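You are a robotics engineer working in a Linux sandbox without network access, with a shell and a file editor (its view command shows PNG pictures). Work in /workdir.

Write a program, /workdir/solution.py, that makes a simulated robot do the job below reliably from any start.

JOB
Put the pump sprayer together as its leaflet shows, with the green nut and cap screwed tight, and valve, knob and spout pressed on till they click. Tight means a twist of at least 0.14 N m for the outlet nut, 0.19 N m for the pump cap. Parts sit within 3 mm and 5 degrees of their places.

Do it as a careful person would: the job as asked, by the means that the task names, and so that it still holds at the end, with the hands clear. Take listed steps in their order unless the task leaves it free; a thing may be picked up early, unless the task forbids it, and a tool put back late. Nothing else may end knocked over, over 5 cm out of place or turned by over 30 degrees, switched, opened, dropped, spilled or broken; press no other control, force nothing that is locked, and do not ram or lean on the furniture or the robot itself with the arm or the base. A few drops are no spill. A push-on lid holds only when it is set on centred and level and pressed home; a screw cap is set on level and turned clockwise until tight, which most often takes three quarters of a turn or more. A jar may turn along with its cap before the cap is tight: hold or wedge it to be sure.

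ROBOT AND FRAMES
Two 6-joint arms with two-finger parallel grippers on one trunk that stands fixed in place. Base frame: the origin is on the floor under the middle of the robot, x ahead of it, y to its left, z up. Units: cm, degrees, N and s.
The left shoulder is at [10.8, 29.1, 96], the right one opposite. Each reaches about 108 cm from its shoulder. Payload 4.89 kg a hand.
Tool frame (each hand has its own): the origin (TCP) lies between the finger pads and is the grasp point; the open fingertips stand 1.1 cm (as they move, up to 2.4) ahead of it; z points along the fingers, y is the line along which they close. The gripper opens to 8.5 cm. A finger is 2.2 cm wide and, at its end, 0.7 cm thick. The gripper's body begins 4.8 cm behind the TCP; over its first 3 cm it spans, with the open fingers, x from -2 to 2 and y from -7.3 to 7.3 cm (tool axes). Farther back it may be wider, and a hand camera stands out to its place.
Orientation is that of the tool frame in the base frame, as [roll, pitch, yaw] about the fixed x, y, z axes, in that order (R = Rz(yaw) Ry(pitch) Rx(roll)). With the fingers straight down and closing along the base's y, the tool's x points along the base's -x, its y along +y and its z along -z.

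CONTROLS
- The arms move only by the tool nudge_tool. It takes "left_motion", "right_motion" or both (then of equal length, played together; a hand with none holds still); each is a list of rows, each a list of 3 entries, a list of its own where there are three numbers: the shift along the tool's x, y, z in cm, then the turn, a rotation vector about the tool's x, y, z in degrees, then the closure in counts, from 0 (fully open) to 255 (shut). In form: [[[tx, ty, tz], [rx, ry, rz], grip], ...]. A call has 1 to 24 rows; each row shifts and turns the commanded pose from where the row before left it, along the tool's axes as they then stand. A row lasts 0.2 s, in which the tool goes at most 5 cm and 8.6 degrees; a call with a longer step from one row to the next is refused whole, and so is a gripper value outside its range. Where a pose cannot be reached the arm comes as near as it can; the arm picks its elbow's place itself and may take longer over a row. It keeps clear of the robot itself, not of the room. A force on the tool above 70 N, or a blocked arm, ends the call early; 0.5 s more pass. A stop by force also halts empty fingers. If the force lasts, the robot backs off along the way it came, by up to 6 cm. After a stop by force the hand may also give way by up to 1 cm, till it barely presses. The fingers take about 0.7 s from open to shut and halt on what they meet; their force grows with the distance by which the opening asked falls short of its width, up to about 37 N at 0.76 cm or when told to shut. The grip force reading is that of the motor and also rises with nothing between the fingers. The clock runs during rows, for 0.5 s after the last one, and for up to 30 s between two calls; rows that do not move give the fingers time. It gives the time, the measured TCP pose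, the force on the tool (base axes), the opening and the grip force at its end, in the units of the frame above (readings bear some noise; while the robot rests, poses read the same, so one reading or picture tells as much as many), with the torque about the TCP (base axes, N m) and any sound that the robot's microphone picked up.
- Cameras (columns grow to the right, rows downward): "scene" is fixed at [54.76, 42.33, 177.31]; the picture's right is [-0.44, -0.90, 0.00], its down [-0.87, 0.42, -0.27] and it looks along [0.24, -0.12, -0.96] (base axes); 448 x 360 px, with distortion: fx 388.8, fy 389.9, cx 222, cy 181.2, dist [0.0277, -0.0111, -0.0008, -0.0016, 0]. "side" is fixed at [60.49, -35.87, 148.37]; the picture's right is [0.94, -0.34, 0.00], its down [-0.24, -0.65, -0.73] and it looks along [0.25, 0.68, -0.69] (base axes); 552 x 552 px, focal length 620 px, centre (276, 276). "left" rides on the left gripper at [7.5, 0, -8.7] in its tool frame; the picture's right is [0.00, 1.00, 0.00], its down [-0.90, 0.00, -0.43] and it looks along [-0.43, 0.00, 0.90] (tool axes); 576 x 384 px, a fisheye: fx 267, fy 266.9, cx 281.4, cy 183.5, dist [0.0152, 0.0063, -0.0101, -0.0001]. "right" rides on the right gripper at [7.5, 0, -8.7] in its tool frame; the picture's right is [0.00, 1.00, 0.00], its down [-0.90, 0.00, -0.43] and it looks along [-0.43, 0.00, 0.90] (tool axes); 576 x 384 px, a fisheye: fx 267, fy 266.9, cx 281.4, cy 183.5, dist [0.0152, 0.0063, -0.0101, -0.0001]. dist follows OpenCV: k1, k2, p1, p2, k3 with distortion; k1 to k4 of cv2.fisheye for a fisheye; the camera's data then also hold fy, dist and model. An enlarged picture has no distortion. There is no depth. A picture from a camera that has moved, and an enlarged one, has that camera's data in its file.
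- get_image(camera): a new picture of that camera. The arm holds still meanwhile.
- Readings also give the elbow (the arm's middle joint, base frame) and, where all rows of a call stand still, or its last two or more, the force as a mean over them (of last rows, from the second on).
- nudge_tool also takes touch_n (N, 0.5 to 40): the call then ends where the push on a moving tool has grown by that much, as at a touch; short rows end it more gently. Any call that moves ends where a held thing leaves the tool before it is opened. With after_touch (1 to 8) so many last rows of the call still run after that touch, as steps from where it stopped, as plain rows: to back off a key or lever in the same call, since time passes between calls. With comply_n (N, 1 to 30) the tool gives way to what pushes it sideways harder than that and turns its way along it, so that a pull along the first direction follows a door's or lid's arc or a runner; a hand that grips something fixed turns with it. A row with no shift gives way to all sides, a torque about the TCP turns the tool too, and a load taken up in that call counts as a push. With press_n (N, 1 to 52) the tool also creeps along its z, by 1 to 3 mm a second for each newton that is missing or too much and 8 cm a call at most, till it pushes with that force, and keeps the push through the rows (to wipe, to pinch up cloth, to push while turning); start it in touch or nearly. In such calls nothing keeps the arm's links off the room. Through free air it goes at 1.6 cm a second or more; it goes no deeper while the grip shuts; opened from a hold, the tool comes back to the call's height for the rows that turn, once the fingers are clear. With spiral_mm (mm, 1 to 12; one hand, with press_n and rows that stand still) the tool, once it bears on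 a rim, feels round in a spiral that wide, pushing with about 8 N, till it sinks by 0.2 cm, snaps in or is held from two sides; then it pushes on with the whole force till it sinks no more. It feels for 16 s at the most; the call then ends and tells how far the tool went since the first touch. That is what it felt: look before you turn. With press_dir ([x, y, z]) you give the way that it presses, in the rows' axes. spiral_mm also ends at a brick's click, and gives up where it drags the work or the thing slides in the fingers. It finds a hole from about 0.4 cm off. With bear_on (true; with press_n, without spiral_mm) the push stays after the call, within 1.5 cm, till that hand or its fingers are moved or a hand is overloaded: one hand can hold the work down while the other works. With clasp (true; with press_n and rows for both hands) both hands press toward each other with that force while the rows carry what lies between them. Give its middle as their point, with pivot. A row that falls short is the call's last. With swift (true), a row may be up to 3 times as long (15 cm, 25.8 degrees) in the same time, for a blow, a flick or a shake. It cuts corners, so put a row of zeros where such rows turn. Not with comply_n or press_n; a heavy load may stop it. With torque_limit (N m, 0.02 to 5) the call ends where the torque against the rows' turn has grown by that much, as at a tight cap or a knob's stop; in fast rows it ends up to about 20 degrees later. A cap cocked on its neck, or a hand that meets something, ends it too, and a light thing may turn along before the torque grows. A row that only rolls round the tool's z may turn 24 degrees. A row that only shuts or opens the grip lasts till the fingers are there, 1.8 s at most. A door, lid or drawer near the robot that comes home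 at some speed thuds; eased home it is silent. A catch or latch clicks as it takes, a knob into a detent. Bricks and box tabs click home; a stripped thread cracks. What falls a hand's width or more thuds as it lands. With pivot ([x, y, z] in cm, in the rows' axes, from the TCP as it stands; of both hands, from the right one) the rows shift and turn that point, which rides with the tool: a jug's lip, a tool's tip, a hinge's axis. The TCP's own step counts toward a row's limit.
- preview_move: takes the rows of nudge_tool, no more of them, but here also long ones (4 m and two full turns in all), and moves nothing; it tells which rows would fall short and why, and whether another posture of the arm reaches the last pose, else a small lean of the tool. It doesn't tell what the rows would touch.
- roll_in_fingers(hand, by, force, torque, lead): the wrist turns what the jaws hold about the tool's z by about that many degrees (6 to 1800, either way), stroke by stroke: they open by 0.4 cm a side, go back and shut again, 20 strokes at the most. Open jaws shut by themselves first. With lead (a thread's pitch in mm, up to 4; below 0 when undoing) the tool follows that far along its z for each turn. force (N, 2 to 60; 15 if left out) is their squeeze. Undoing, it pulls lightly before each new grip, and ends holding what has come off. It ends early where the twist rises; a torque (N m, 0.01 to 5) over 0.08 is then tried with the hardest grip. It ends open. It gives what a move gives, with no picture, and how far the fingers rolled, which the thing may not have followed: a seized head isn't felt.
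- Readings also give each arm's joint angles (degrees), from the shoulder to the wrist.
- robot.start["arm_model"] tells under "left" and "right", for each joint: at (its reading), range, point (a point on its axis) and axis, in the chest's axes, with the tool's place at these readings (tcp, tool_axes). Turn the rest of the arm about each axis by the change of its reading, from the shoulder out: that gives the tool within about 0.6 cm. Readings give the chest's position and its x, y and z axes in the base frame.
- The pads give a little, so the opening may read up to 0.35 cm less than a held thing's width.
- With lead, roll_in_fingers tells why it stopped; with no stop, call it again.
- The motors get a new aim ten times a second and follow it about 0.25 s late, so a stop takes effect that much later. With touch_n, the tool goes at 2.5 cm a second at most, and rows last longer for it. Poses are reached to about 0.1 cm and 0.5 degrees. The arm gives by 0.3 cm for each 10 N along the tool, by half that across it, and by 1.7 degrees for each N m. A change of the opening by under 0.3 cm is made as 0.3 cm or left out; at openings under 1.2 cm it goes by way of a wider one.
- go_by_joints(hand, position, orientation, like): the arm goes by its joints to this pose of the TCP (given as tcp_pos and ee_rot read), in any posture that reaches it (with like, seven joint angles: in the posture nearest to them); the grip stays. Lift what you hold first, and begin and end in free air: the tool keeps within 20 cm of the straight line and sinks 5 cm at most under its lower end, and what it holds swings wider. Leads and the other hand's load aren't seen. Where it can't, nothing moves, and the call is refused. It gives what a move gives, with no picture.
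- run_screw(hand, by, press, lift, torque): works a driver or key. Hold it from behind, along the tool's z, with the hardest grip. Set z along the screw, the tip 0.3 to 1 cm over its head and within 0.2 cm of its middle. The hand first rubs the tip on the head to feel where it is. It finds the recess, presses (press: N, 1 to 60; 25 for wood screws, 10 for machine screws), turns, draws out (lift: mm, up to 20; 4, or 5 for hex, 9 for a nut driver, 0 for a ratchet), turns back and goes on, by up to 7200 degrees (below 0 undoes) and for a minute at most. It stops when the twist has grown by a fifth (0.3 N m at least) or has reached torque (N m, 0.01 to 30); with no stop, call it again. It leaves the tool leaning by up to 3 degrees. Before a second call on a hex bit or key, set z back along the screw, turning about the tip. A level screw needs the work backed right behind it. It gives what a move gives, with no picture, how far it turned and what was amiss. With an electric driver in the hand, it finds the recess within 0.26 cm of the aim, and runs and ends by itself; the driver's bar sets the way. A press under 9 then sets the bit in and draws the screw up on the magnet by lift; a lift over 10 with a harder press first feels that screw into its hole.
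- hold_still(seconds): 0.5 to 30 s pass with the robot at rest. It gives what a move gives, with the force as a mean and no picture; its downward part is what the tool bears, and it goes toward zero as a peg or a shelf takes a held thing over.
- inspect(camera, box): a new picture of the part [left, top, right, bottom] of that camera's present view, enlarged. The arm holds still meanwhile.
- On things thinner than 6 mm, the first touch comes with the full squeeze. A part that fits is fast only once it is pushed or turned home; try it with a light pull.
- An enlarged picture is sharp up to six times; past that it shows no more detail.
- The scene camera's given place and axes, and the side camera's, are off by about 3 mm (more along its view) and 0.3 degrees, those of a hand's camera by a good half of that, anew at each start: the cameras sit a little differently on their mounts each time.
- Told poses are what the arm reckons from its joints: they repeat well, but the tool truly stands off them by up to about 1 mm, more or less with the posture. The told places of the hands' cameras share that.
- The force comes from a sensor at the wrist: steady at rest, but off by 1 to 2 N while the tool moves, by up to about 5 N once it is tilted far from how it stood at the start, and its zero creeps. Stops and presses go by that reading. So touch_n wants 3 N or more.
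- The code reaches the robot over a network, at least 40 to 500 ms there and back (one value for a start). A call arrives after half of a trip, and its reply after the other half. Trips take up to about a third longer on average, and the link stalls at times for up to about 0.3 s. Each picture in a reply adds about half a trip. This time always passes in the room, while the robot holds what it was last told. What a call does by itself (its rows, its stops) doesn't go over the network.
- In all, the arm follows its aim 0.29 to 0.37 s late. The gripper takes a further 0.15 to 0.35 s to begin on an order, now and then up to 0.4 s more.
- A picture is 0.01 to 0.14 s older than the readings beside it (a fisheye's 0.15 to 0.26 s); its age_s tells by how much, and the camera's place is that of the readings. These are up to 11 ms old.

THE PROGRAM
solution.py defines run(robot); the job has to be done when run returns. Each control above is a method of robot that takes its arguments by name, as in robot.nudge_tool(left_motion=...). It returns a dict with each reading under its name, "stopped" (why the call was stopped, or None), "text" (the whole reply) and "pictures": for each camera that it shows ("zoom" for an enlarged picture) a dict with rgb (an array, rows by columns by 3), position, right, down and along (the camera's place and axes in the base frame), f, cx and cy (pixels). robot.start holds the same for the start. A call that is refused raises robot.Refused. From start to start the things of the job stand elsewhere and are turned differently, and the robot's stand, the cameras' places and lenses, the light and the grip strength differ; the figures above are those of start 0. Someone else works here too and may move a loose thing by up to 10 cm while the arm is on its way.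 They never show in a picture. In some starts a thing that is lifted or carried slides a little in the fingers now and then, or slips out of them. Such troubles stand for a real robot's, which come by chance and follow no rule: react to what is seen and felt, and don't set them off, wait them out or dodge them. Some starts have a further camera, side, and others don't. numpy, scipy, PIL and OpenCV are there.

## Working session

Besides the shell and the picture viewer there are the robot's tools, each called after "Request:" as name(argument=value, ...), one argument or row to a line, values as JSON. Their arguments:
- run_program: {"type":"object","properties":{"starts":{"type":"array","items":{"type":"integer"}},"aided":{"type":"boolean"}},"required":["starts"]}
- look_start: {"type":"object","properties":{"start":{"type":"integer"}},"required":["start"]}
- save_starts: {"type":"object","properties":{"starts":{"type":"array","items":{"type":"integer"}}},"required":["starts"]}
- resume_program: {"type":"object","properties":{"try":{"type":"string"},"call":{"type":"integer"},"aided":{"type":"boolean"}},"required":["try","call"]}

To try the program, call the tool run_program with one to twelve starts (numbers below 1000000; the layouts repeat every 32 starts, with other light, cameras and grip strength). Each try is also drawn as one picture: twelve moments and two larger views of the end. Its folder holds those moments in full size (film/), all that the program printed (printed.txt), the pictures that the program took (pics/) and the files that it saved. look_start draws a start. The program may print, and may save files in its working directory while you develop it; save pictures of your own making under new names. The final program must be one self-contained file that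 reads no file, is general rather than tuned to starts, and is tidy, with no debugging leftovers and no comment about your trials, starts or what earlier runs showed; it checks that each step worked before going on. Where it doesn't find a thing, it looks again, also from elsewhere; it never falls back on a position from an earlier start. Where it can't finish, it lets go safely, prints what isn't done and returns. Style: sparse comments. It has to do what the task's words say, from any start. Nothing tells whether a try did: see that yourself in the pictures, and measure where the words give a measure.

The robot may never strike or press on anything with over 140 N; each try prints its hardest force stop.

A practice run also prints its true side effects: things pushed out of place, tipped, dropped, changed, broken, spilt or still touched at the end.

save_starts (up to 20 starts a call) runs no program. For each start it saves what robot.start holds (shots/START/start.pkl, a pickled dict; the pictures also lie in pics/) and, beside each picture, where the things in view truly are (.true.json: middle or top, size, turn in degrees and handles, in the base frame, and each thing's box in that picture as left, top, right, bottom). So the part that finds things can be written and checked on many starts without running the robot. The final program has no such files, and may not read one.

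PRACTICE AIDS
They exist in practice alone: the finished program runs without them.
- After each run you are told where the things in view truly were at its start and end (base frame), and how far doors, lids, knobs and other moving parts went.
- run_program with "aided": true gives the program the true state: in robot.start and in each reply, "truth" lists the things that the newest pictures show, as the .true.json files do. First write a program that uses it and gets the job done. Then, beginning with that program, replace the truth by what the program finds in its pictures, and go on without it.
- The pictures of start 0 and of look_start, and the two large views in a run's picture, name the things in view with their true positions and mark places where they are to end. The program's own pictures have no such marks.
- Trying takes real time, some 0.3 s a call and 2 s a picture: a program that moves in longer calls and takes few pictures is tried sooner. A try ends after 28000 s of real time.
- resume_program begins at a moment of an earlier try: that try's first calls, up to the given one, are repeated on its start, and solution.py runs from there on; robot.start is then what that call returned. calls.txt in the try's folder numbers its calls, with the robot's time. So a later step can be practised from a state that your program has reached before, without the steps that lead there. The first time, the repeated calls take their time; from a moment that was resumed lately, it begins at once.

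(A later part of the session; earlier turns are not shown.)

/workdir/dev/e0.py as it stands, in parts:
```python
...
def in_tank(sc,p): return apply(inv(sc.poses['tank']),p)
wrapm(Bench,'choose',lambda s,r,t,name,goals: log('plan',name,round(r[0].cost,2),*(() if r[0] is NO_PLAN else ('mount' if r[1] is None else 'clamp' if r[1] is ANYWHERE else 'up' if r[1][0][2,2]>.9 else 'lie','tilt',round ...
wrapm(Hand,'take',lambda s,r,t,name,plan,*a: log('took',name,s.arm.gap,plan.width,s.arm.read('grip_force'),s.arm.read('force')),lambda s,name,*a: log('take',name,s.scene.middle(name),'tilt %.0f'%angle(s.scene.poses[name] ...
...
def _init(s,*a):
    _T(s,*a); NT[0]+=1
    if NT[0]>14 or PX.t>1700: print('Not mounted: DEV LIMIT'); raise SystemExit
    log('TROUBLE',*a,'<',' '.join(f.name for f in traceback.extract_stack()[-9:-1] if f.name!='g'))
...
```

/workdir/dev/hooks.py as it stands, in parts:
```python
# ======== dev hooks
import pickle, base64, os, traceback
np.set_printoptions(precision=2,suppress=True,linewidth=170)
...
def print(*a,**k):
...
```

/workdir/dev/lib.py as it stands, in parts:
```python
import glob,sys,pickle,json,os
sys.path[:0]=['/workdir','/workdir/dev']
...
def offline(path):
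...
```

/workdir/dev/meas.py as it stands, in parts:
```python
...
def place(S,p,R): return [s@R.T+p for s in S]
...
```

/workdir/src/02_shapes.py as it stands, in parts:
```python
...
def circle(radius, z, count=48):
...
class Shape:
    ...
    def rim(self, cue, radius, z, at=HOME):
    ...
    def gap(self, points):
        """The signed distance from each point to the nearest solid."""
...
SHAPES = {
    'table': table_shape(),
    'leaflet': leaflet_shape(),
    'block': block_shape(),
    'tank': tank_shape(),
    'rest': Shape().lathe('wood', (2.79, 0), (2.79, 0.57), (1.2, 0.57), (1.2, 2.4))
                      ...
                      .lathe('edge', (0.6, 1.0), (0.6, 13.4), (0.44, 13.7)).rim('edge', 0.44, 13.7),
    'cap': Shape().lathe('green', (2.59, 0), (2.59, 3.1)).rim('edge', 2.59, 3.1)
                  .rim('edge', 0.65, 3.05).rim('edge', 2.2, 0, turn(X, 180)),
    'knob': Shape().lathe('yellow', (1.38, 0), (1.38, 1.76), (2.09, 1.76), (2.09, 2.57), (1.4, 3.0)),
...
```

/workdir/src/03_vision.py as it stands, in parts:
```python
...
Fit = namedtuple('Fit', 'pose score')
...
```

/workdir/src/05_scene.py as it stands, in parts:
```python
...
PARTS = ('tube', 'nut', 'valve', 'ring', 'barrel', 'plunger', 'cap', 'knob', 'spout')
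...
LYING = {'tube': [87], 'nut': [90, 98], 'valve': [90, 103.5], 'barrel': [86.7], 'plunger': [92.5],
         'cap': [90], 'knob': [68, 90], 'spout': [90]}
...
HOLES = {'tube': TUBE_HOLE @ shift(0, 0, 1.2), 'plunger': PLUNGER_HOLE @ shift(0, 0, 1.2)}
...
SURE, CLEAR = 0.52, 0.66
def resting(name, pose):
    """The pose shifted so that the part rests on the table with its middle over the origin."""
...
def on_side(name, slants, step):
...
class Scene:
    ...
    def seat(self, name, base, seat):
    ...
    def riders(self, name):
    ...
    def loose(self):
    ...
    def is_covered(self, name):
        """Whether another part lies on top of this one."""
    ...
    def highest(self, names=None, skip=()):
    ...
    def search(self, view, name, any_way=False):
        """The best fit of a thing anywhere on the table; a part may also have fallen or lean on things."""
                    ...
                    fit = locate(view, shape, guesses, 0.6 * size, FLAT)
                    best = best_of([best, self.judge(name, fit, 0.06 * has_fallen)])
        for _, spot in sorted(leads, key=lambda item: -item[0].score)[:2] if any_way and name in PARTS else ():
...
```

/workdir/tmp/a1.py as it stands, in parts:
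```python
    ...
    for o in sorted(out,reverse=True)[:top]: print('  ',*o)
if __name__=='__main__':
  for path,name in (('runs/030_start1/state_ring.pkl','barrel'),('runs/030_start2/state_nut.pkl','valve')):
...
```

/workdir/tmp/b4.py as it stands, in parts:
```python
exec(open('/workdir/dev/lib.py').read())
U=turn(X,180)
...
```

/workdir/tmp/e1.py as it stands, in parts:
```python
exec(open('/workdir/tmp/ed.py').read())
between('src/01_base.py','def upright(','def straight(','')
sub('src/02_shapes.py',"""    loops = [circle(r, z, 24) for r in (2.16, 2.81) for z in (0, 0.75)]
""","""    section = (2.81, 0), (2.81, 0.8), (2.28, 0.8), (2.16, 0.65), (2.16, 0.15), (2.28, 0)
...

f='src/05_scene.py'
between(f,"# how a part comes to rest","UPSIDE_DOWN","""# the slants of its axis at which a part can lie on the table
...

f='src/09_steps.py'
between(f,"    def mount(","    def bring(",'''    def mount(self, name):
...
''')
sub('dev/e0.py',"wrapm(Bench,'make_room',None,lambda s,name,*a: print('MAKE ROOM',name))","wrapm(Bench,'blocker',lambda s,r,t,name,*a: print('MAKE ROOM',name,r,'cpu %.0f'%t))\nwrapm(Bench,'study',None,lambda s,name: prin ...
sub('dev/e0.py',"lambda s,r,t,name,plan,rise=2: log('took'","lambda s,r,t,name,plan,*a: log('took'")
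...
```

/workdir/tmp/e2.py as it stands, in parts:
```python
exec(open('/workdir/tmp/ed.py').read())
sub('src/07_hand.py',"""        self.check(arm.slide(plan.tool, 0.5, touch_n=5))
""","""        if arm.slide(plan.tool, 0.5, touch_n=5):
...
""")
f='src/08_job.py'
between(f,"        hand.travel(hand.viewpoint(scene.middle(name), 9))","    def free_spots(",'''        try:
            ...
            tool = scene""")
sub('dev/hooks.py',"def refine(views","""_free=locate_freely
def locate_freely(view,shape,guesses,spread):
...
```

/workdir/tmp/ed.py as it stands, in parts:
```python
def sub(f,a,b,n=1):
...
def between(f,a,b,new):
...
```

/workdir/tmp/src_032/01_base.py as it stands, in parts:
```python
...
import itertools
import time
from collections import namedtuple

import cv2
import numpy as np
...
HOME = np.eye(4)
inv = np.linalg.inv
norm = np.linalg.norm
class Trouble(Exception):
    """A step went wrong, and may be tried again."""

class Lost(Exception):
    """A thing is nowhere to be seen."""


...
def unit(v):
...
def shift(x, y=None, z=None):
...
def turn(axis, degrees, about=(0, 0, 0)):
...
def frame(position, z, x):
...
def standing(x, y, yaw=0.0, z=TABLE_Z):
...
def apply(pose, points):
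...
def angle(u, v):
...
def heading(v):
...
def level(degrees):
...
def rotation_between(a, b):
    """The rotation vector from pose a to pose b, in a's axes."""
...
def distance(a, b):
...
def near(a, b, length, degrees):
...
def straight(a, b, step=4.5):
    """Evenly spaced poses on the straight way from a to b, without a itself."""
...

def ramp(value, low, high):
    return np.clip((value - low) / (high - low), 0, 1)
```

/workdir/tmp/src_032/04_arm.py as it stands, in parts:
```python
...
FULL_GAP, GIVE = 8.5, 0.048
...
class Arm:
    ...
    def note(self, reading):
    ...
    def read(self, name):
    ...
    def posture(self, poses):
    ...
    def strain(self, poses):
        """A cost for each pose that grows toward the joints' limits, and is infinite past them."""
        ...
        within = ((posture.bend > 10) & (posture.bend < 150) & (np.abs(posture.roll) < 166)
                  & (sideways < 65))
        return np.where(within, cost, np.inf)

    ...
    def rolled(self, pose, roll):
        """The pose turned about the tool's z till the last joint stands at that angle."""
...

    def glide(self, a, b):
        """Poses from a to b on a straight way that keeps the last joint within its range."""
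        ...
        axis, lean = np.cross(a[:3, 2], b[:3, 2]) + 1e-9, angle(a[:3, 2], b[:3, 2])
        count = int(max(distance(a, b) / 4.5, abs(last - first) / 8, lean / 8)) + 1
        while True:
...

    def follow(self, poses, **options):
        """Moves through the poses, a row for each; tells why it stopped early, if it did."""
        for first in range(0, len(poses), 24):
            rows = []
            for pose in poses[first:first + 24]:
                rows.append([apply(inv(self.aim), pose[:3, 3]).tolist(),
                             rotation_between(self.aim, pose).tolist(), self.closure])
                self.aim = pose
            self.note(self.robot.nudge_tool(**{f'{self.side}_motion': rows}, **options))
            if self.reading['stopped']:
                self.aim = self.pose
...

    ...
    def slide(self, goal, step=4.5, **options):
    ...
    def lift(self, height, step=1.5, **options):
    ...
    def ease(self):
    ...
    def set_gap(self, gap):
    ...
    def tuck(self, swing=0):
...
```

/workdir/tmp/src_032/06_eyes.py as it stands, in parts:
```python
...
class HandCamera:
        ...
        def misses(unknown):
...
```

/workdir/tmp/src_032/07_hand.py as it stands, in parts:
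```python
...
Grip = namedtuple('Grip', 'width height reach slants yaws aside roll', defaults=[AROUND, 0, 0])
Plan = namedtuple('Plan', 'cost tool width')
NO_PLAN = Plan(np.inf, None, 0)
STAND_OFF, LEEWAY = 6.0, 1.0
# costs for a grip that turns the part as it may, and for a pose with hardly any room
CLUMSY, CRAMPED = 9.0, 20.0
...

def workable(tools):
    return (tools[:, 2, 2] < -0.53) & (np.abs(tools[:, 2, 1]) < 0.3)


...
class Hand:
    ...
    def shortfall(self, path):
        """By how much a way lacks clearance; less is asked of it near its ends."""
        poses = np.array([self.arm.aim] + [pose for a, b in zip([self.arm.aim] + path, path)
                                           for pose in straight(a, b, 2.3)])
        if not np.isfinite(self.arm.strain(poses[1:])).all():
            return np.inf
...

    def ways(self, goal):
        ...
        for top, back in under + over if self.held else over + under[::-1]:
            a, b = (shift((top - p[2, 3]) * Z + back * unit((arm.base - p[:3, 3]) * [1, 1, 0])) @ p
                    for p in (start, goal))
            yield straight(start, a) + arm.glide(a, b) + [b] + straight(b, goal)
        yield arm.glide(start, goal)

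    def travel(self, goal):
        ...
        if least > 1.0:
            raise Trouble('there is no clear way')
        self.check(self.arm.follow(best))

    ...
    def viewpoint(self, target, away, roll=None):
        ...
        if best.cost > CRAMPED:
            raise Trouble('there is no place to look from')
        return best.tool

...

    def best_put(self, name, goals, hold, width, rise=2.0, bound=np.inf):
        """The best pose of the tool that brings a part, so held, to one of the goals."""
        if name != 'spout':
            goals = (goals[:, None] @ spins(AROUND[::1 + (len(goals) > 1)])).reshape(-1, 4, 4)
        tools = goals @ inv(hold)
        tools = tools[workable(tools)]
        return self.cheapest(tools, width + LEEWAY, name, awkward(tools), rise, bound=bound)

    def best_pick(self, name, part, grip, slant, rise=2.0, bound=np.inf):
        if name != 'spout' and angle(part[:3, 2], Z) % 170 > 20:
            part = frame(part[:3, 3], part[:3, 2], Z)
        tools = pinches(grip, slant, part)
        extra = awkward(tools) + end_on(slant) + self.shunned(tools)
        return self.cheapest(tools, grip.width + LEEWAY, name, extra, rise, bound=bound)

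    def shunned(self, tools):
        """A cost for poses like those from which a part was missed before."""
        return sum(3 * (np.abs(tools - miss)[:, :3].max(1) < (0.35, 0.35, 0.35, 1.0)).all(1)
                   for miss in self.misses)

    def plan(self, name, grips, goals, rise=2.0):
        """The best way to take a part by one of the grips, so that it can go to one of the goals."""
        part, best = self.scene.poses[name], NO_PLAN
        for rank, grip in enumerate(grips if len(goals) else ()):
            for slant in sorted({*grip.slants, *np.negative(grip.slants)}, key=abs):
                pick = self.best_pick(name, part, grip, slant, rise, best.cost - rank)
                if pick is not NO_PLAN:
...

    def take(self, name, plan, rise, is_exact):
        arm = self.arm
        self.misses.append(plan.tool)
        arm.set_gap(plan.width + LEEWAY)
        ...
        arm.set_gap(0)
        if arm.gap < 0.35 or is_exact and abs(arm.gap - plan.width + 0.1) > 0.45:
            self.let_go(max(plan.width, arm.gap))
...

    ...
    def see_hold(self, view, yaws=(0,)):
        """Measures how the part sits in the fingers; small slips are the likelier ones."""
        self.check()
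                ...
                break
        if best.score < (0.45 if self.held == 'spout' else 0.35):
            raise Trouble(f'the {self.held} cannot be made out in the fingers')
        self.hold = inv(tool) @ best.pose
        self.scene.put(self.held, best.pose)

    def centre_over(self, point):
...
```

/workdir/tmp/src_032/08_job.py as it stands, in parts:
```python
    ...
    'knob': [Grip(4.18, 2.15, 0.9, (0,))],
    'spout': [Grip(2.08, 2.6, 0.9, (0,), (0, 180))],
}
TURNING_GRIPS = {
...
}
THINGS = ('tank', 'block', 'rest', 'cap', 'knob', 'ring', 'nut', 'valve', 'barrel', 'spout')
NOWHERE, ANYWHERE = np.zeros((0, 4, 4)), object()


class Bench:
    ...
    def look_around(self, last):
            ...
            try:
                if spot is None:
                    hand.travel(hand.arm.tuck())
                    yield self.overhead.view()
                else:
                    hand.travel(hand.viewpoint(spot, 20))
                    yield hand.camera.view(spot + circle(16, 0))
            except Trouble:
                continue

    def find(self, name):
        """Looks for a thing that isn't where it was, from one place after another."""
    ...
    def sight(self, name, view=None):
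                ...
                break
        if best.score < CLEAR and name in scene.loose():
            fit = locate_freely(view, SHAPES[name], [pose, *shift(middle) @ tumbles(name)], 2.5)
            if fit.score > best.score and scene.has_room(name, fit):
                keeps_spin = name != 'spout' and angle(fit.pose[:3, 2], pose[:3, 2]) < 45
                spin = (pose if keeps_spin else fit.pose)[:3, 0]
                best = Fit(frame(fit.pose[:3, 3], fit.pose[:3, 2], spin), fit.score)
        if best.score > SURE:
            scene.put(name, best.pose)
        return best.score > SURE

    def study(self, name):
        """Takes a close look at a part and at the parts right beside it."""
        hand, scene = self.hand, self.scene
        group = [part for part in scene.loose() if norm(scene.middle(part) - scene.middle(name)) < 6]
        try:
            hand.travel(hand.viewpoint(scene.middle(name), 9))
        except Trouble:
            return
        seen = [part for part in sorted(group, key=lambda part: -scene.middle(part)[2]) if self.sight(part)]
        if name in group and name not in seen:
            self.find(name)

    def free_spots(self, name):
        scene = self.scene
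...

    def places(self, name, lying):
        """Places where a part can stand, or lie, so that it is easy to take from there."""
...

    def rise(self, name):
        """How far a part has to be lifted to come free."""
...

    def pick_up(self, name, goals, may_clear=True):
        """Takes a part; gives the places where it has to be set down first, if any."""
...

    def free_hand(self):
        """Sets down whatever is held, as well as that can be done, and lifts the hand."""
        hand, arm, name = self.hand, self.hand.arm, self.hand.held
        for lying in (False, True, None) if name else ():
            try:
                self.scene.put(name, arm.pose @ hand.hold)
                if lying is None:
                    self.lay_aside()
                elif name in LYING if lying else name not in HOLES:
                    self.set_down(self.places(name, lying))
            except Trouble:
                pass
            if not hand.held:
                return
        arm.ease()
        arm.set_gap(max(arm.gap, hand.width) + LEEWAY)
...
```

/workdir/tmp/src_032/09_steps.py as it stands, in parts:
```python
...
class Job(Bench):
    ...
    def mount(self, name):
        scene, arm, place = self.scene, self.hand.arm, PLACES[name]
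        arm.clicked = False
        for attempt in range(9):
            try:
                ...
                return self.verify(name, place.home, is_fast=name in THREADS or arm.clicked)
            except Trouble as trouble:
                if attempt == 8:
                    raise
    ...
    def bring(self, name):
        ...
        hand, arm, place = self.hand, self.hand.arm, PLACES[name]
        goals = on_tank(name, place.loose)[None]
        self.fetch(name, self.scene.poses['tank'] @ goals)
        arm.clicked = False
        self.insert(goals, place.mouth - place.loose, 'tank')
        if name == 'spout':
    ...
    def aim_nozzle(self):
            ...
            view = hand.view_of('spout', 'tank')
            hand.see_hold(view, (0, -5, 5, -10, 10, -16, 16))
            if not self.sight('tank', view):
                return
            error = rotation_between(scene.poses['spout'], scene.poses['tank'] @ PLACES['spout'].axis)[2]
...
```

```bash
cd /workdir && cat > tmp/e.py <<'E'
exec(open('/workdir/tmp/ed.py').read())
f='src/02_shapes.py'
sub(f,""".rim('edge', 2.59, 3.1)
                  .rim('edge', 0.65, 3.05).rim('edge', 2.2, 0, turn(X, 180)),""",""".rim('edge', 2.59, 3.1).rim('edge', 0.65, 3.05)
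                  .rim('edge', 2.59, 0, turn(X, 180)).rim('edge', 2.22, 0, turn(X, 180)),""")
sub('src/05_scene.py',"0.06 * has_fallen","0.03 * has_fallen")
f='src/07_hand.py'
sub(f,'''Plan = namedtuple('Plan', 'cost tool width')
''','''Plan = namedtuple('Plan', 'cost tool width')
# Poses for a part in the frame of a thing, with the cost of going on from each.
Goals = namedtuple('Goals', 'base poses costs')
''')
sub(f,'''def workable(tools):
''','''def grasps(name, part, grips):
    """Sets of tool poses that hold a part alike, each with the grip's width and a cost."""
    if name != 'spout' and angle(part[:3, 2], Z) % 170 > 20:
        part = frame(part[:3, 3], part[:3, 2], Z)
    for rank, grip in enumerate(grips):
        for slant in sorted({*grip.slants, *np.negative(grip.slants)}, key=abs):
            for yaws in zip(grip.yaws) if name == 'spout' else [grip.yaws]:
                yield pinches(grip._replace(yaws=yaws), slant, part), grip.width, rank + end_on(slant)


def clamps(name, part):
    """As grasps, but across the part's middle, however it lies."""
    middle = apply(part, SHAPES[name].middle)
    corners = apply(part, SHAPES[name].corners) - middle
    for yaw in range(0, 180, 10):
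        across = level(yaw + 90)
        low, high = (corners @ across).min(), (corners @ across).max()
        if high - low + LEEWAY < FULL_GAP:
            grip = Grip(high - low, 0, 0.6, range(-55, 56, 5), (yaw, yaw + 180))
            centre = shift(middle + across * (low + high) / 2)
            tools = np.concatenate([pinches(grip, slant, centre) for slant in grip.slants])
            yield tools, grip.width, CLUMSY + grip.width / 4


def workable(tools):
''')
between(f,"    def best_put(","    def take(",'''    def best_put(self, name, goals, hold, width, rise=2.0, bound=np.inf):
        """The best pose of the tool that brings a part, so held, to one of the goals."""
        yaws = spins((0,) if name == 'spout' else AROUND[::1 + (len(goals.poses) > 1)])
        tools = (self.scene.poses[goals.base] @ goals.poses[:, None] @ yaws @ inv(hold)).reshape(-1, 4, 4)
        able = workable(tools)
        extra = np.repeat(goals.costs, len(yaws))[able] + awkward(tools[able])
        return self.cheapest(tools[able], width + LEEWAY, name, extra, rise, bound=bound)

    def shunned(self, tools):
        """A cost for poses like those from which a part was missed before."""
        return sum(3 * (np.abs(tools - miss)[:, :3].max(1) < (0.35, 0.35, 0.35, 1.0)).all(1)
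                   for miss in self.misses)

    def plan(self, name, part, choices, goals=None, rise=2.0):
        """The best of the choices to take a part, so that it can go on to one of the goals."""
        best = NO_PLAN
        for tools, width, cost in choices:
            extra = cost + awkward(tools) + self.shunned(tools)
            cost, tool, _ = self.cheapest(tools, width + LEEWAY, name, extra, rise, bound=best.cost)
            if goals and tool is not None:
                cost += self.best_put(name, goals, inv(tool) @ part, width, bound=best.cost - cost).cost
            if cost < best.cost:
                best = Plan(cost, tool, width)
        return best

''')
sub(f,'''    def take(self, name, plan, rise, is_exact):
        arm = self.arm
''','''    def take(self, name, plan, rise):
        arm, is_exact = self.arm, plan.is_exact
''')
sub(f,"        arm, is_exact = self.arm, plan.is_exact\n","        arm = self.arm\n")
sub(f,"    def take(self, name, plan, rise):\n","    def take(self, name, plan, rise, is_exact):\n")
sub(f,"abs(arm.gap - plan.width + 0.1) > 0.45:","not -0.45 < arm.gap - plan.width < 0.16:")
sub(f,'''        """Measures how the part sits in the fingers; small slips are the likelier ones."""''','''        """Measures how the part sits in the fingers, if it can; small slips are the likelier ones."""''')
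sub(f,'''        if best.score < (0.45 if self.held == 'spout' else 0.35):
            raise Trouble(f'the {self.held} cannot be made out in the fingers')
        self.hold = inv(tool) @ best.pose
        self.scene.put(self.held, best.pose)
''','''        is_seen = best.score > (0.45 if self.held == 'spout' else 0.35)
        if is_seen:
            self.hold = inv(tool) @ best.pose
        self.scene.put(self.held, tool @ self.hold)
        return is_seen
''')

f='src/08_job.py'
sub(f,"""    'spout': [Grip(2.08, 2.6, 0.9, (0,), (0, 180))],
""","""    'spout': [Grip(2.08, 2.6, 0.9, (0,), (0, 180)), Grip(2.08, 2.6, 0.9, (0,), (15, 165, 195, 345))],
""")
sub(f,"""THINGS = (""","""# to turn the spout while it stands in its rest
REST_GRIPS = [Grip(2.08, 2.9, 0.3, (0, 25, 45), (0, 180))]
THINGS = (""")
sub(f,"NOWHERE, ANYWHERE = np.zeros((0, 4, 4)), object()\n","PATIENCE = 4000\n")
between(f,"        if best.score < CLEAR and name in scene.loose():","    def free_spots(",'''        if best.score < CLEAR and name in scene.loose():
            fit = scene.search(view, name, any_way=True)
            if fit.score > best.score + 0.02:
                keeps_spin = name != 'spout' and angle(fit.pose[:3, 2], pose[:3, 2]) < 45
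                spin = (pose if keeps_spin else fit.pose)[:3, 0]
                best = Fit(frame(fit.pose[:3, 3], fit.pose[:3, 2], spin), fit.score)
        if best.score > SURE:
            scene.put(name, best.pose)
        return best.score > SURE

    def study(self, name):
        """Takes a close look at a part and at the loose parts right beside it."""
        hand, scene = self.hand, self.scene
        group = [part for part in scene.loose() if norm(scene.middle(part) - scene.middle(name)) < 7]
        with suppress(Trouble):
            hand.travel(hand.viewpoint(scene.middle(name), 9))
            group.sort(key=lambda part: -scene.middle(part)[2])
            for part in [part for part in group if not self.sight(part)]:
                with suppress(Lost):
                    self.find(part)

''')
between(f,"    def places(","    def rise(",'''    def places(self, name, lying, goals=None):
        """Where a part can stand, or lie, so that it is easy to take it on from there."""
        hand, scene = self.hand, self.scene
        if name == 'spout' and not lying:
            return self.places_in_rest(goals)
        poses, grip = [resting(name, HOME)], MOUNTING_GRIPS[name][0]._replace(slants=(0,))
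        if lying:
            poses = [resting(name, pose) for pose in on_side(name, [90], 30)]
            grip = (MOUNTING_GRIPS if name in HOLES else TURNING_GRIPS)[name][0]._replace(slants=(45,))
        spots = self.free_spots(name)
        poses = np.reshape([shift(spot) @ pose for spot in spots for pose in poses], (-1, 4, 4))
        costs = np.array([hand.plan(name, pose, grasps(name, pose, [grip])).cost for pose in poses])
        able = costs < CRAMPED
        return Goals('table', inv(scene.poses['table']) @ poses[able], costs[able])

    def places_in_rest(self, goals):
        """The spout's turns in its rest; it may swing a little as it is let go."""
        costs, seats = [], shift(0, 0, 1.0) @ spins(AROUND[::2])
        for pose in self.scene.poses['rest'] @ seats:
            plans = (self.hand.plan('spout', pose, grasps('spout', pose, grips), aim)
                     for grips, aim in ((MOUNTING_GRIPS['spout'], goals), (REST_GRIPS, None)))
            costs.append(min(next(plans).cost, next(plans).cost + 6, CRAMPED))
        costs = np.mean([np.roll(costs, k) for k in (-2, -1, 0, 1, 2)], axis=0)
        return Goals('rest', shift(0, 0, 0.85) @ seats, (costs - costs.min()) / 1.5)

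    def choose(self, name, goals):
        """A plan to take a part to its goals, or else to places on the way, and if its grip is exact."""
        hand, scene = self.hand, self.scene
        part, base, rise = scene.poses[name], scene.seats.get(name, [None])[0], self.rise(name)
        options, stops = [(NO_PLAN, goals, True)], []
        if goals:
            options = [(hand.plan(name, part, grasps(name, part, MOUNTING_GRIPS[name]), goals, rise), goals, True)]
        grips = REST_GRIPS if base == 'rest' else TURNING_GRIPS[name]
        for lying in [False] * (name not in HOLES) + [True] * (name in LYING):
            if options[-1][0].cost > CRAMPED:
                stops.append(self.places(name, lying, goals))
                options.append((hand.plan(name, part, grasps(name, part, grips), stops[-1], rise), stops[-1], True))
        for places in stops if options[-1][0].cost > CRAMPED and not base else ():
            options.append((hand.plan(name, part, clamps(name, part), places), places, False))
        plan, places, is_exact = min(options, key=lambda option: option[0].cost + 3 * (option[1] is not goals))
        return plan._replace(cost=plan.cost + CRAMPED * scene.is_covered(name)), places, is_exact

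    def blocker(self, name, goals, cost):
        """A loose part that had better be moved before another is taken at that cost."""
        scene, best = self.scene, None
        skin = apply(scene.poses[name], SHAPES[name].skin(1.0))
        gaps = {part: SHAPES[part].gap(apply(inv(scene.poses[part]), skin)).min()
                for part in scene.loose() if part != name}
        for part in sorted(gaps, key=gaps.get)[:3]:
            pose = scene.poses.pop(part)
            total = min(self.choose(name, goals)[0].cost, 5 * CRAMPED + gaps[part])
            scene.poses[part] = pose
            if total < cost and gaps[part] < 16:
                total += self.choose(part, None)[0].cost
                if total < cost:
                    best, cost = part, total
        return best

''')
between(f,"    def pick_up(","    def free_hand(",'''    def pick_up(self, name, goals=None):
        """Takes a part; gives its goals, or the places where it has to be set down first."""
        hand, scene, is_studied = self.hand, self.scene, False
        for _ in range(9):
            if hand.arm.reading['t'] > PATIENCE:
                raise Lost('the job takes too long')
            if name not in scene.poses:
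                self.find(name)
            plan, places, is_exact = self.choose(name, goals)
            if (plan.cost > CLUMSY or hand.misses) and not is_studied:
                self.study(name)
                is_studied = True
                continue
            other = goals and plan.cost > CLUMSY and self.blocker(name, goals, plan.cost)
            if other:
                self.set_down(self.pick_up(other))
                continue
            if plan.tool is None:
                raise Trouble(f'there is no room to take the {name}')
            hand.arm.set_gap(plan.width + LEEWAY)
            hand.travel(plan.tool @ shift(0, 0, -STAND_OFF))
            before = scene.poses[name]
            if not self.sight(name):
                self.find(name)
                if near(scene.poses[name], before, 1.0, 360):
                    hand.misses.append(plan.tool)
                continue
            tool = scene.poses[name] @ inv(before) @ plan.tool
            cost = hand.cheapest(tool[None], plan.width + LEEWAY, name, rise=self.rise(name)).cost
            if near(tool, plan.tool, 1.5, 10) and cost < plan.cost + 3:
                hand.take(name, plan._replace(tool=tool), self.rise(name), is_exact)
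                return places
        raise Trouble(f'the {name} cannot be made out')

    def hover(self, goals, height):
        """Holds the part over the best of the goals, and gives that goal's place."""
        hand, scene, name, base = self.hand, self.scene, self.hand.held, goals.base
        for _ in range(5):
            tool = hand.best_put(name, goals, hand.hold, hand.width, height).tool
            if tool is None:
                raise Trouble(f'there is no room to put the {name} there')
            goal = inv(scene.poses[base]) @ tool @ hand.hold
            hand.travel(shift(0, 0, height) @ tool)
            scene.put(name, hand.arm.pose @ hand.hold)
            view = hand.view_of(name, base) if base in FACES else hand.view_of(name)
            if not hand.see_hold(view) and base in FACES:
                raise Trouble(f'the {name} cannot be made out in the fingers')
            if base in FACES and not self.sight(base, view):
                hand.check(hand.arm.slide(hand.arm.aim @ shift(0, 0, -STAND_OFF)))
                scene.put(name, hand.arm.pose @ hand.hold)
                if not self.sight(base):
                    self.find(base)
                    continue
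            goal = scene.poses[base] @ goal
            if near(goal @ inv(hand.hold), tool, 2.5, 5):
                hand.check(hand.arm.slide(shift(0, 0, height) @ goal @ inv(hand.hold)))
                return goal[:3, 3]
        raise Trouble(f'the {name} cannot be lined up')

    def insert(self, goals, mouth):
        """Lowers the held part past a mouth at that height over its goal, and tries around on a rim."""
        hand, scene, base = self.hand, self.scene, goals.base
        top = scene.highest([base, *scene.riders(base)]) - apply(scene.poses[base], goals.poses[0][:3, 3])[2]
        for attempt in range(8):
            goal = self.hover(goals, (mouth if attempt else top) + 1.5)
            aside = 0.17 * level(137 * attempt) * (attempt > 1)
            hand.centre_over(goal + aside + (mouth + 0.4) * Z)
            if hand.lower(mouth + 0.9) < goal[2] + min(0.6 * mouth, 0.4):
                return
            hand.check(hand.arm.lift(0.3))
            left = hand.foot[2] - goal[2]
            if left < mouth - 1:
                hand.centre_over(goal + left * Z)
                if hand.lower(left + 0.5) < goal[2] + 0.4:
                    return
            hand.check(hand.arm.lift(goal[2] + mouth + 1.5 - hand.foot[2]))
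        raise Trouble(f'the {hand.held} does not go in')

    def set_down(self, places):
        hand, scene, name = self.hand, self.scene, self.hand.held
        if places.base == 'rest':
            self.insert(places, 0.55)
            hand.let_go()
            yaw = heading((inv(scene.poses['rest']) @ scene.poses[name])[:3, 0])
            scene.seat(name, 'rest', standing(0, 0, yaw, 1.0))
        else:
            self.hover(places._replace(poses=shift(0, 0, 0.6) @ places.poses), 1.4)
            hand.lower(3.6)
            hand.let_go()

    def fetch(self, name, goals):
        for _ in range(6):
            places = self.pick_up(name, goals)
            if places is goals:
                return
            self.set_down(places)
        raise Trouble(f'the {name} cannot be taken the right way')

''')
between(f,"        for lying in (False, True, None) if name else ():","        arm.ease()",'''        for lying in (False, True, None) if name else ():
            with suppress(Trouble):
                self.scene.put(name, arm.pose @ hand.hold)
                if lying is None:
                    self.lay_aside()
                elif name in LYING if lying else name not in HOLES:
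                    self.set_down(self.places(name, lying))
            if not hand.held:
                return
''')
sub(f,'''            try:
                if spot is None:
                    hand.travel(hand.arm.tuck())
                    yield self.overhead.view()
                else:
                    hand.travel(hand.viewpoint(spot, 20))
                    yield hand.camera.view(spot + circle(16, 0))
            except Trouble:
                continue
''','''            with suppress(Trouble):
                hand.travel(hand.arm.tuck() if spot is None else hand.viewpoint(spot, 20))
                yield self.overhead.view() if spot is None else hand.camera.view(spot + circle(16, 0))
''')
sub('src/01_base.py',"import time\nfrom collections import namedtuple\n","from collections import namedtuple\nfrom contextlib import suppress\n")
sub('src/01_base.py','''    """A thing is nowhere to be seen."""''','''    """The job can't go on."""''')
f='src/09_steps.py'
sub(f,'''        goals = on_tank(name, place.loose)[None]
        self.fetch(name, self.scene.poses['tank'] @ goals)
''','''        goals = Goals('tank', on_tank(name, place.loose)[None], np.zeros(1))
        self.fetch(name, goals)
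''')
sub(f,"self.insert(goals, place.mouth - place.loose, 'tank')","self.insert(goals, place.mouth - place.loose)")
sub(f,'''            hand.see_hold(view, (0, -5, 5, -10, 10, -16, 16))
            if not self.sight('tank', view):
''','''            if not hand.see_hold(view, (0, -5, 5, -10, 10, -16, 16)) or not self.sight('tank', view):
''')
sub(f,"        arm.clicked = False\n        for attempt in range(9):","        arm.clicked, self.hand.misses = False, []\n        for attempt in range(9):")
sub('dev/hooks.py',"import pickle, base64, os, traceback","import pickle, base64, os, traceback, time")
sub('dev/lib.py',"import glob,sys,pickle,json,os","import glob,sys,pickle,json,os,time")
sub('dev/e0.py',"r[0] is NO_PLAN else ('mount' if r[1] is None else 'clamp' if r[1] is ANYWHERE else 'up' if r[1][0][2,2]>.9 else 'lie',","r[0].tool is None else ('mount' if r[1] is goals else 'up' if r[1].poses[0][2,2]>.9 else 'lie','' if r[2] else 'CLAMP',")
E
python3 tmp/e.py && cat > tmp/b5.py <<'E'
exec(open('/workdir/dev/lib.py').read())
def goals_of(name): return Goals('tank', on_tank(name, PLACES[name].loose)[None], np.zeros(1))
def rehearse(j,name,out,depth=0):
    h,sc=j.hand,j.scene; goals=goals_of(name) if not depth else None
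    for k in range(6):
        t=time.time(); plan,places,exact=j.choose(name,goals)
        other=goals and plan.cost>CLUMSY and j.blocker(name,goals,plan.cost)
        if other: out.append('[%s:'%other); rehearse(j,other,out,1); out.append(']'); continue
        if plan.tool is None: out.append('FAIL'); return
        kind='mount' if places is goals else places.base[:4]+('^' if places.poses[0][2,2]>.9 else '_')
        out.append('%s%s %.1f'%(kind,'' if exact else ' CLAMP',plan.cost)+(' (%.0fs)'%(time.time()-t) if time.time()-t>4 else ''))
        hold=inv(plan.tool)@sc.poses[name]; h.arm.aim=plan.tool
        put=h.best_put(name,places,hold,plan.width); pose=put.tool@hold; h.arm.aim=put.tool; sc.seats.pop(name,None)
        if places is goals: sc.seat(name,'tank',on_tank(name,PLACES[name].home)); return
        if places.base=='rest': sc.seat(name,'rest',standing(0,0,heading((inv(sc.poses['rest'])@pose)[:3,0]),1.0))
        else: sc.put(name,shift(0,0,-.3)@pose)
        if depth: return
    out.append('LOOP')
if __name__=='__main__':
  for path in sys.argv[1:]:
    j,h,sc=offline(path); res=[]
    for name in PARTS:
        if name in sc.riders('tank'): continue
        out=[]; rehearse(j,name,out); res.append(name+': '+' '.join(out))
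    print(path[5:16],' | '.join(res),flush=True)
E
(python3 tmp/b5.py runs/032_start{0,4,8,10}/state_cal.pkl runs/031_start{1,2,3}/state_cal.pkl > tmp/o1 2>&1 &); python3 tmp/b5.py runs/032_start{11,12,14}/state_cal.pkl runs/031_start{5,6,7,13}/state_cal.pkl runs/030_start9/state_cal.pkl; sleep 20; cat tmp/o1
```

```text
032_start11 tube: mount 2.2 | nut: tabl^ 4.4 mount 1.6 | valve: tabl^ 6.5 mount 1.8 | ring: mount 2.3 | barrel: mount 1.8 | plunger: mount 0.8 | cap: mount 1.4 | knob: mount 0.4 | spout: rest^ 6.5 (7s) mount 4.3
032_start12 tube: mount 2.5 | nut: tabl^ 4.2 mount 1.5 | valve: tabl_ 2.7 tabl^ 2.7 mount 1.8 | ring: [spout: tabl_ CLAMP 15.4 (9s) ] mount 2.4 | barrel: mount 1.0 | plunger: mount 1.7 | cap: mount 1.3 | knob: mount 0.4 | spout: rest^ 5.3 (7s) mount 3.8
032_start14 tube: mount 1.4 | nut: tabl_ 5.0 tabl^ 3.5 mount 1.2 | valve: tabl^ 4.7 mount 2.2 | ring: mount 2.3 | barrel: mount 1.0 | plunger: mount 0.3 | cap: mount 1.0 | knob: mount 0.4 | spout: tabl_ 5.8 (11s) rest^ 4.9 (7s) mount 3.4
031_start5/ tube: mount 2.8 | nut: tabl_ 3.3 tabl^ 3.0 mount 1.2 | valve: tabl^ 4.3 mount 1.7 | ring: mount 2.2 | barrel: mount 4.2 | plunger: mount 1.0 | cap: tabl^ 2.1 mount 1.2 | knob: tabl^ 2.8 mount 0.8 | spout: rest^ 6.3 (7s) mount 3.6
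031_start6/ tube: mount 3.6 | nut: tabl^ 4.5 mount 1.5 | valve: tabl_ 2.7 tabl^ 2.7 mount 1.5 | ring: [spout: tabl_ 6.4 (7s) ] mount 3.7 | barrel: mount 1.2 | plunger: mount 1.5 | cap: mount 1.6 | knob: mount 0.7 | spout: tabl_ 5.5 (10s) rest^ 4.9 (7s) mount 3.3
031_start7/ tube: mount 3.0 | nut: tabl_ 3.7 tabl^ 3.3 mount 1.2 | valve: tabl^ 3.4 mount 1.5 | ring: tabl^ 2.0 mount 2.4 | barrel: mount 3.6 | plunger: mount 1.1 | cap: mount 1.5 | knob: mount 0.5 | spout: tabl_ 5.8 (9s) rest^ 4.8 (6s) mount 3.3
031_start13 tube: mount 2.4 | nut: tabl^ 6.0 mount 1.3 | valve: tabl^ 4.6 mount 1.5 | ring: mount 2.3 | barrel: mount 3.0 | plunger: mount 0.8 | cap: mount 1.2 | knob: mount 0.4 | spout: rest^ 5.2 (7s) mount 3.5
030_start9/ tube: mount 2.4 | nut: tabl^ 3.7 mount 1.5 | valve: tabl^ 4.1 mount 1.8 | ring: mount 2.5 | barrel: mount 2.5 | plunger: mount 1.1 | cap: mount 1.5 | knob: mount 0.5 | spout: rest^ 6.4 (7s) mount 4.0
032_start0/ tube: mount 3.1 | nut: tabl^ 5.7 mount 1.2 | valve: tabl^ 4.8 mount 1.7 | ring: mount 2.6 | barrel: mount 30.0 (20s) | plunger: mount 1.4 | cap: mount 1.6 | knob: mount 0.6 | spout: tabl_ CLAMP 15.0 (11s) rest^ 4.8 (8s) mount 3.4
032_start4/ tube: mount 1.3 | nut: tabl^ 4.9 mount 1.3 | valve: tabl_ 3.4 tabl^ 3.8 mount 1.7 | ring: mount 2.9 | barrel: mount 1.2 | plunger: mount 0.3 | cap: mount 1.3 | knob: mount 0.4 | spout: rest^ 5.1 (7s) mount 3.4
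032_start8/ tube: mount 2.6 | nut: tabl^ 4.4 mount 1.5 | valve: tabl^ 5.5 mount 1.9 | ring: mount 2.5 | barrel: mount 1.0 | plunger: mount 1.8 | cap: mount 1.4 | knob: mount 0.5 | spout: rest^ 5.1 (7s) mount 3.3
032_start10 tube: mount 3.1 | nut: [barrel: tabl^ 3.2 ] tabl_ CLAMP 17.5 (6s) tabl^ 3.2 mount 1.4 | valve: tabl_ 5.1 tabl^ 3.3 mount 1.8 | ring: mount 2.4 | barrel: mount 1.2 | plunger: mount 1.9 | cap: mount 1.4 | knob: mount 0.4 | spout: tabl_ CLAMP 14.1 (9s) rest^ 4.8 (7s) mount 3.4
031_start1/ tube: mount 2.5 | nut: tabl^ 4.4 mount 1.3 | valve: tabl^ 4.7 mount 1.9 | ring: mount 2.4 | barrel: mount 27.2 (21s) | plunger: mount 1.1 | cap: mount 1.4 | knob: mount 0.5 | spout: rest^ 6.0 (6s) mount 3.7
031_start2/ tube: mount 2.0 | nut: tabl^ 3.6 mount 1.2 | valve: tabl_ 3.9 tabl^ 3.0 mount 1.8 | ring: mount 2.3 | barrel: mount 2.7 | plunger: mount 0.6 | cap: mount 1.1 | knob: mount 0.4 | spout: tabl_ 5.6 (10s) rest^ 4.6 (7s) mount 3.4
031_start3/ tube: mount 2.7 | nut: tabl^ 4.6 mount 1.4 | valve: tabl^ 4.6 mount 1.8 | ring: mount 3.3 | barrel: mount 1.2 | plunger: mount 1.4 | cap: mount 1.6 | knob: mount 0.7 | spout: rest^ 6.3 (7s) mount 3.4
```

```bash
cd /workdir && sed -n '475,486p' runs/032_start10/calls.txt | cut -c1-400; grep -h "blocked\|force on the tool" runs/03[012]_start*/log.txt | grep -v TROUBLE | grep -v PRINT | cut -c1-150 | head; ls runs/032_start10/film runs/032_start10/pics | sed -n '1,14p'
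```

```text
475 785.7 s nudge_tool
476 790.7 s nudge_tool
477 796.2 s nudge_tool
478 801.7 s nudge_tool
479 807.1 s nudge_tool
480 812.6 s nudge_tool
481 818.1 s nudge_tool
482 823.6 s nudge_tool
483 825.4 s nudge_tool
484 826.5 s hold_still
485 827.4 s nudge_tool
486 828.7 s nudge_tool
   #483 t825 nudge_tool: row 3 (left hand): the arm was blocked (forearm on something outside)  
   #768 t1443 nudge_tool: row 22 (left hand): the arm was blocked (forearm on something outside)  
   #821 t1625 nudge_tool: row 22 (left hand): the arm was blocked (forearm on something outside)  
   #825 t1629 nudge_tool: row 3 (left hand): the arm was blocked  
runs/032_start10/film:
00_0s.png
01_80s.png
02_125s.png
03_206s.png
04_318s.png
05_449s.png
06_684s.png
07_909s.png
08_1144s.png
09_1421s.png
10_1692s.png
11_2044s.png
```

```bash
cd /workdir && cat > tmp/b6.py <<'E'
__name__='m'
exec(open('/workdir/tmp/b5.py').read())
j,h,sc=offline('runs/032_start10/state_knob.pkl')
P=sc.poses['spout']; sc.poses['spout']=shift(np.array([88.91,8.49,72.85])-sc.middle('spout'))@turn(Z,-4.5,sc.middle('spout'))@P
h.arm.aim=h.arm.tuck(); print(h.arm.aim[:3,3])
P=sc.poses['spout']
for tools,w,c in grasps('spout',P,TURNING_GRIPS['spout']):
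  for t in tools:
    goal=t@shift(0,0,-6); po=h.arm.posture(goal)
    if not np.isfinite(h.arm.strain(goal)[0]): continue
    print('goal',goal[:3,3],'tilt %.0f'%angle(t[:3,2],-Z),'roll %.0f bend %.0f'%(po.roll[0],po.bend[0]))
    for k,path in enumerate(h.ways(goal)):
        s=h.shortfall(path); print('  ',k,len(path),round(s,2),'top %.0f'%max(p[2,3] for p in path))
        if s<=0: break
E
python3 tmp/b6.py | head -40; ls runs/032_start10/pics | grep -i "^48[2-7]"
```

```text
[ 35.    41.15 112.01]
goal [87.91  8.23 80.75] tilt 8 roll 136 bend 16
   0 40 inf top 112
   1 41 inf top 116
   2 49 inf top 112
   3 44 inf top 121
   4 49 inf top 116
   5 47 inf top 127
   6 235 -1.6 top 112
goal [87.91  8.23 80.75] tilt 8 roll -44 bend 16
   0 23 inf top 112
   1 24 inf top 116
   2 25 inf top 112
   3 27 inf top 121
   4 25 inf top 116
   5 30 inf top 127
   6 224 -1.6 top 112
487_zoom.json
487_zoom.png
```

```bash
cd /workdir && cat > tmp/e.py <<'E'
exec(open('/workdir/tmp/ed.py').read())
f='src/04_arm.py'
between(f,"        count = int(max(distance(a, b) / 4.5","    def follow(",'''        least = int(max(distance(a, b) / 4.5, abs(last - first) / 8, lean / 8)) + 1
        for count in range(least, 2 * least + 8):
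            poses = [self.rolled(shift((b - a)[:3, 3] * s) @ turn(axis, lean * s, a[:3, 3]) @ a,
                                 first + (last - first) * s) for s in np.arange(count + 1) / count]
            if max(norm(rotation_between(*pair)) for pair in zip(poses, poses[1:])) < 8.3:
                break
        return through(poses)

''')
sub(f,'''            rows = []
            for pose in poses[first:first + 24]:
                rows.append([apply(inv(self.aim), pose[:3, 3]).tolist(),
                             rotation_between(self.aim, pose).tolist(), self.closure])
                self.aim = pose
            self.note(self.robot.nudge_tool(**{f'{self.side}_motion': rows}, **options))
''','''            aims = [self.aim, *poses[first:first + 24]]
            rows = [[apply(inv(a), b[:3, 3]).tolist(), rotation_between(a, b).tolist(), self.closure]
                    for a, b in zip(aims, aims[1:])]
            self.note(self.robot.nudge_tool(**{f'{self.side}_motion': rows}, **options))
            self.aim = aims[-1]
''')
sub(f,"                  & (sideways < 65))","                  & (sideways < 65) & (norm((posture.centre - self.base)[:, :2], axis=1) > 22))")
sub('src/01_base.py','''def ramp(''','''def through(poses, step=4.5):
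    return [pose for a, b in zip(poses, poses[1:]) for pose in straight(a, b, step)]


def ramp(''')
sub('src/01_base.py','''class Lost(''','''class NoWay(Trouble):
    """The hand can't get to a place."""


class Lost(''')
f='src/07_hand.py'
sub(f,'''        poses = np.array([self.arm.aim] + [pose for a, b in zip([self.arm.aim] + path, path)
                                           for pose in straight(a, b, 2.3)])
''','''        poses = np.array([self.arm.aim, *through([self.arm.aim, *path], 2.3)])
''')
sub(f,'''            a, b = (shift((top - p[2, 3]) * Z + back * unit((arm.base - p[:3, 3]) * [1, 1, 0])) @ p
                    for p in (start, goal))
            yield straight(start, a) + arm.glide(a, b) + [b] + straight(b, goal)
''','''            a, b = (arm.drawn_in(pose, top, back) for pose in (start, goal))
            yield straight(start, a) + arm.glide(a, b) + straight(b, goal)
''')
sub(f,"raise Trouble('there is no clear way')","raise NoWay('there is no clear way')")
sub(f,"raise Trouble('there is no place to look from')","raise NoWay('there is no place to look from')")
sub('src/04_arm.py','''    def glide(''','''    def drawn_in(self, pose, height, back):
        """The pose at that height, and nearer to the shoulder as far as there is room."""
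        inward = (self.base - pose[:3, 3]) * [1, 1, 0]
        return shift((height - pose[2, 3]) * Z + unit(inward) * np.clip(norm(inward) - 45, 0, back)) @ pose

    def glide(''')
sub('src/08_job.py',"""            with suppress(Trouble):
                hand.travel(hand.arm.tuck()""","""            with suppress(NoWay):
                hand.travel(hand.arm.tuck()""")
sub('src/08_job.py',"""        with suppress(Trouble):
            hand.travel(hand.viewpoint(scene.middle(name), 9))""","""        with suppress(NoWay):
            hand.travel(hand.viewpoint(scene.middle(name), 9))""")
sub('src/09_steps.py',"            except Trouble as trouble:\n                if attempt == 8:","            except (Trouble, self.robot.Refused) as trouble:\n                if attempt == 8:")
sub('dev/e0.py',"PX.t>1700","PX.t>1900")
E
python3 tmp/e.py; python3 tmp/b6.py | head -20; ./build.sh dev/hooks.py dev/e0.py
```

```text
[ 35.    41.15 112.01]
goal [87.91  8.23 80.75] tilt 8 roll 136 bend 16
   0 39 inf top 112
   1 40 inf top 116
   2 39 inf top 112
   3 43 inf top 121
   4 39 inf top 116
   5 46 inf top 127
   6 37 -1.6 top 112
goal [87.91  8.23 80.75] tilt 8 roll -44 bend 16
   0 22 inf top 112
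   1 23 inf top 116
   2 22 inf top 112
   3 26 inf top 121
   4 22 inf top 116
   5 29 inf top 127
   6 20 -1.6 top 112
2146 solution.py
```

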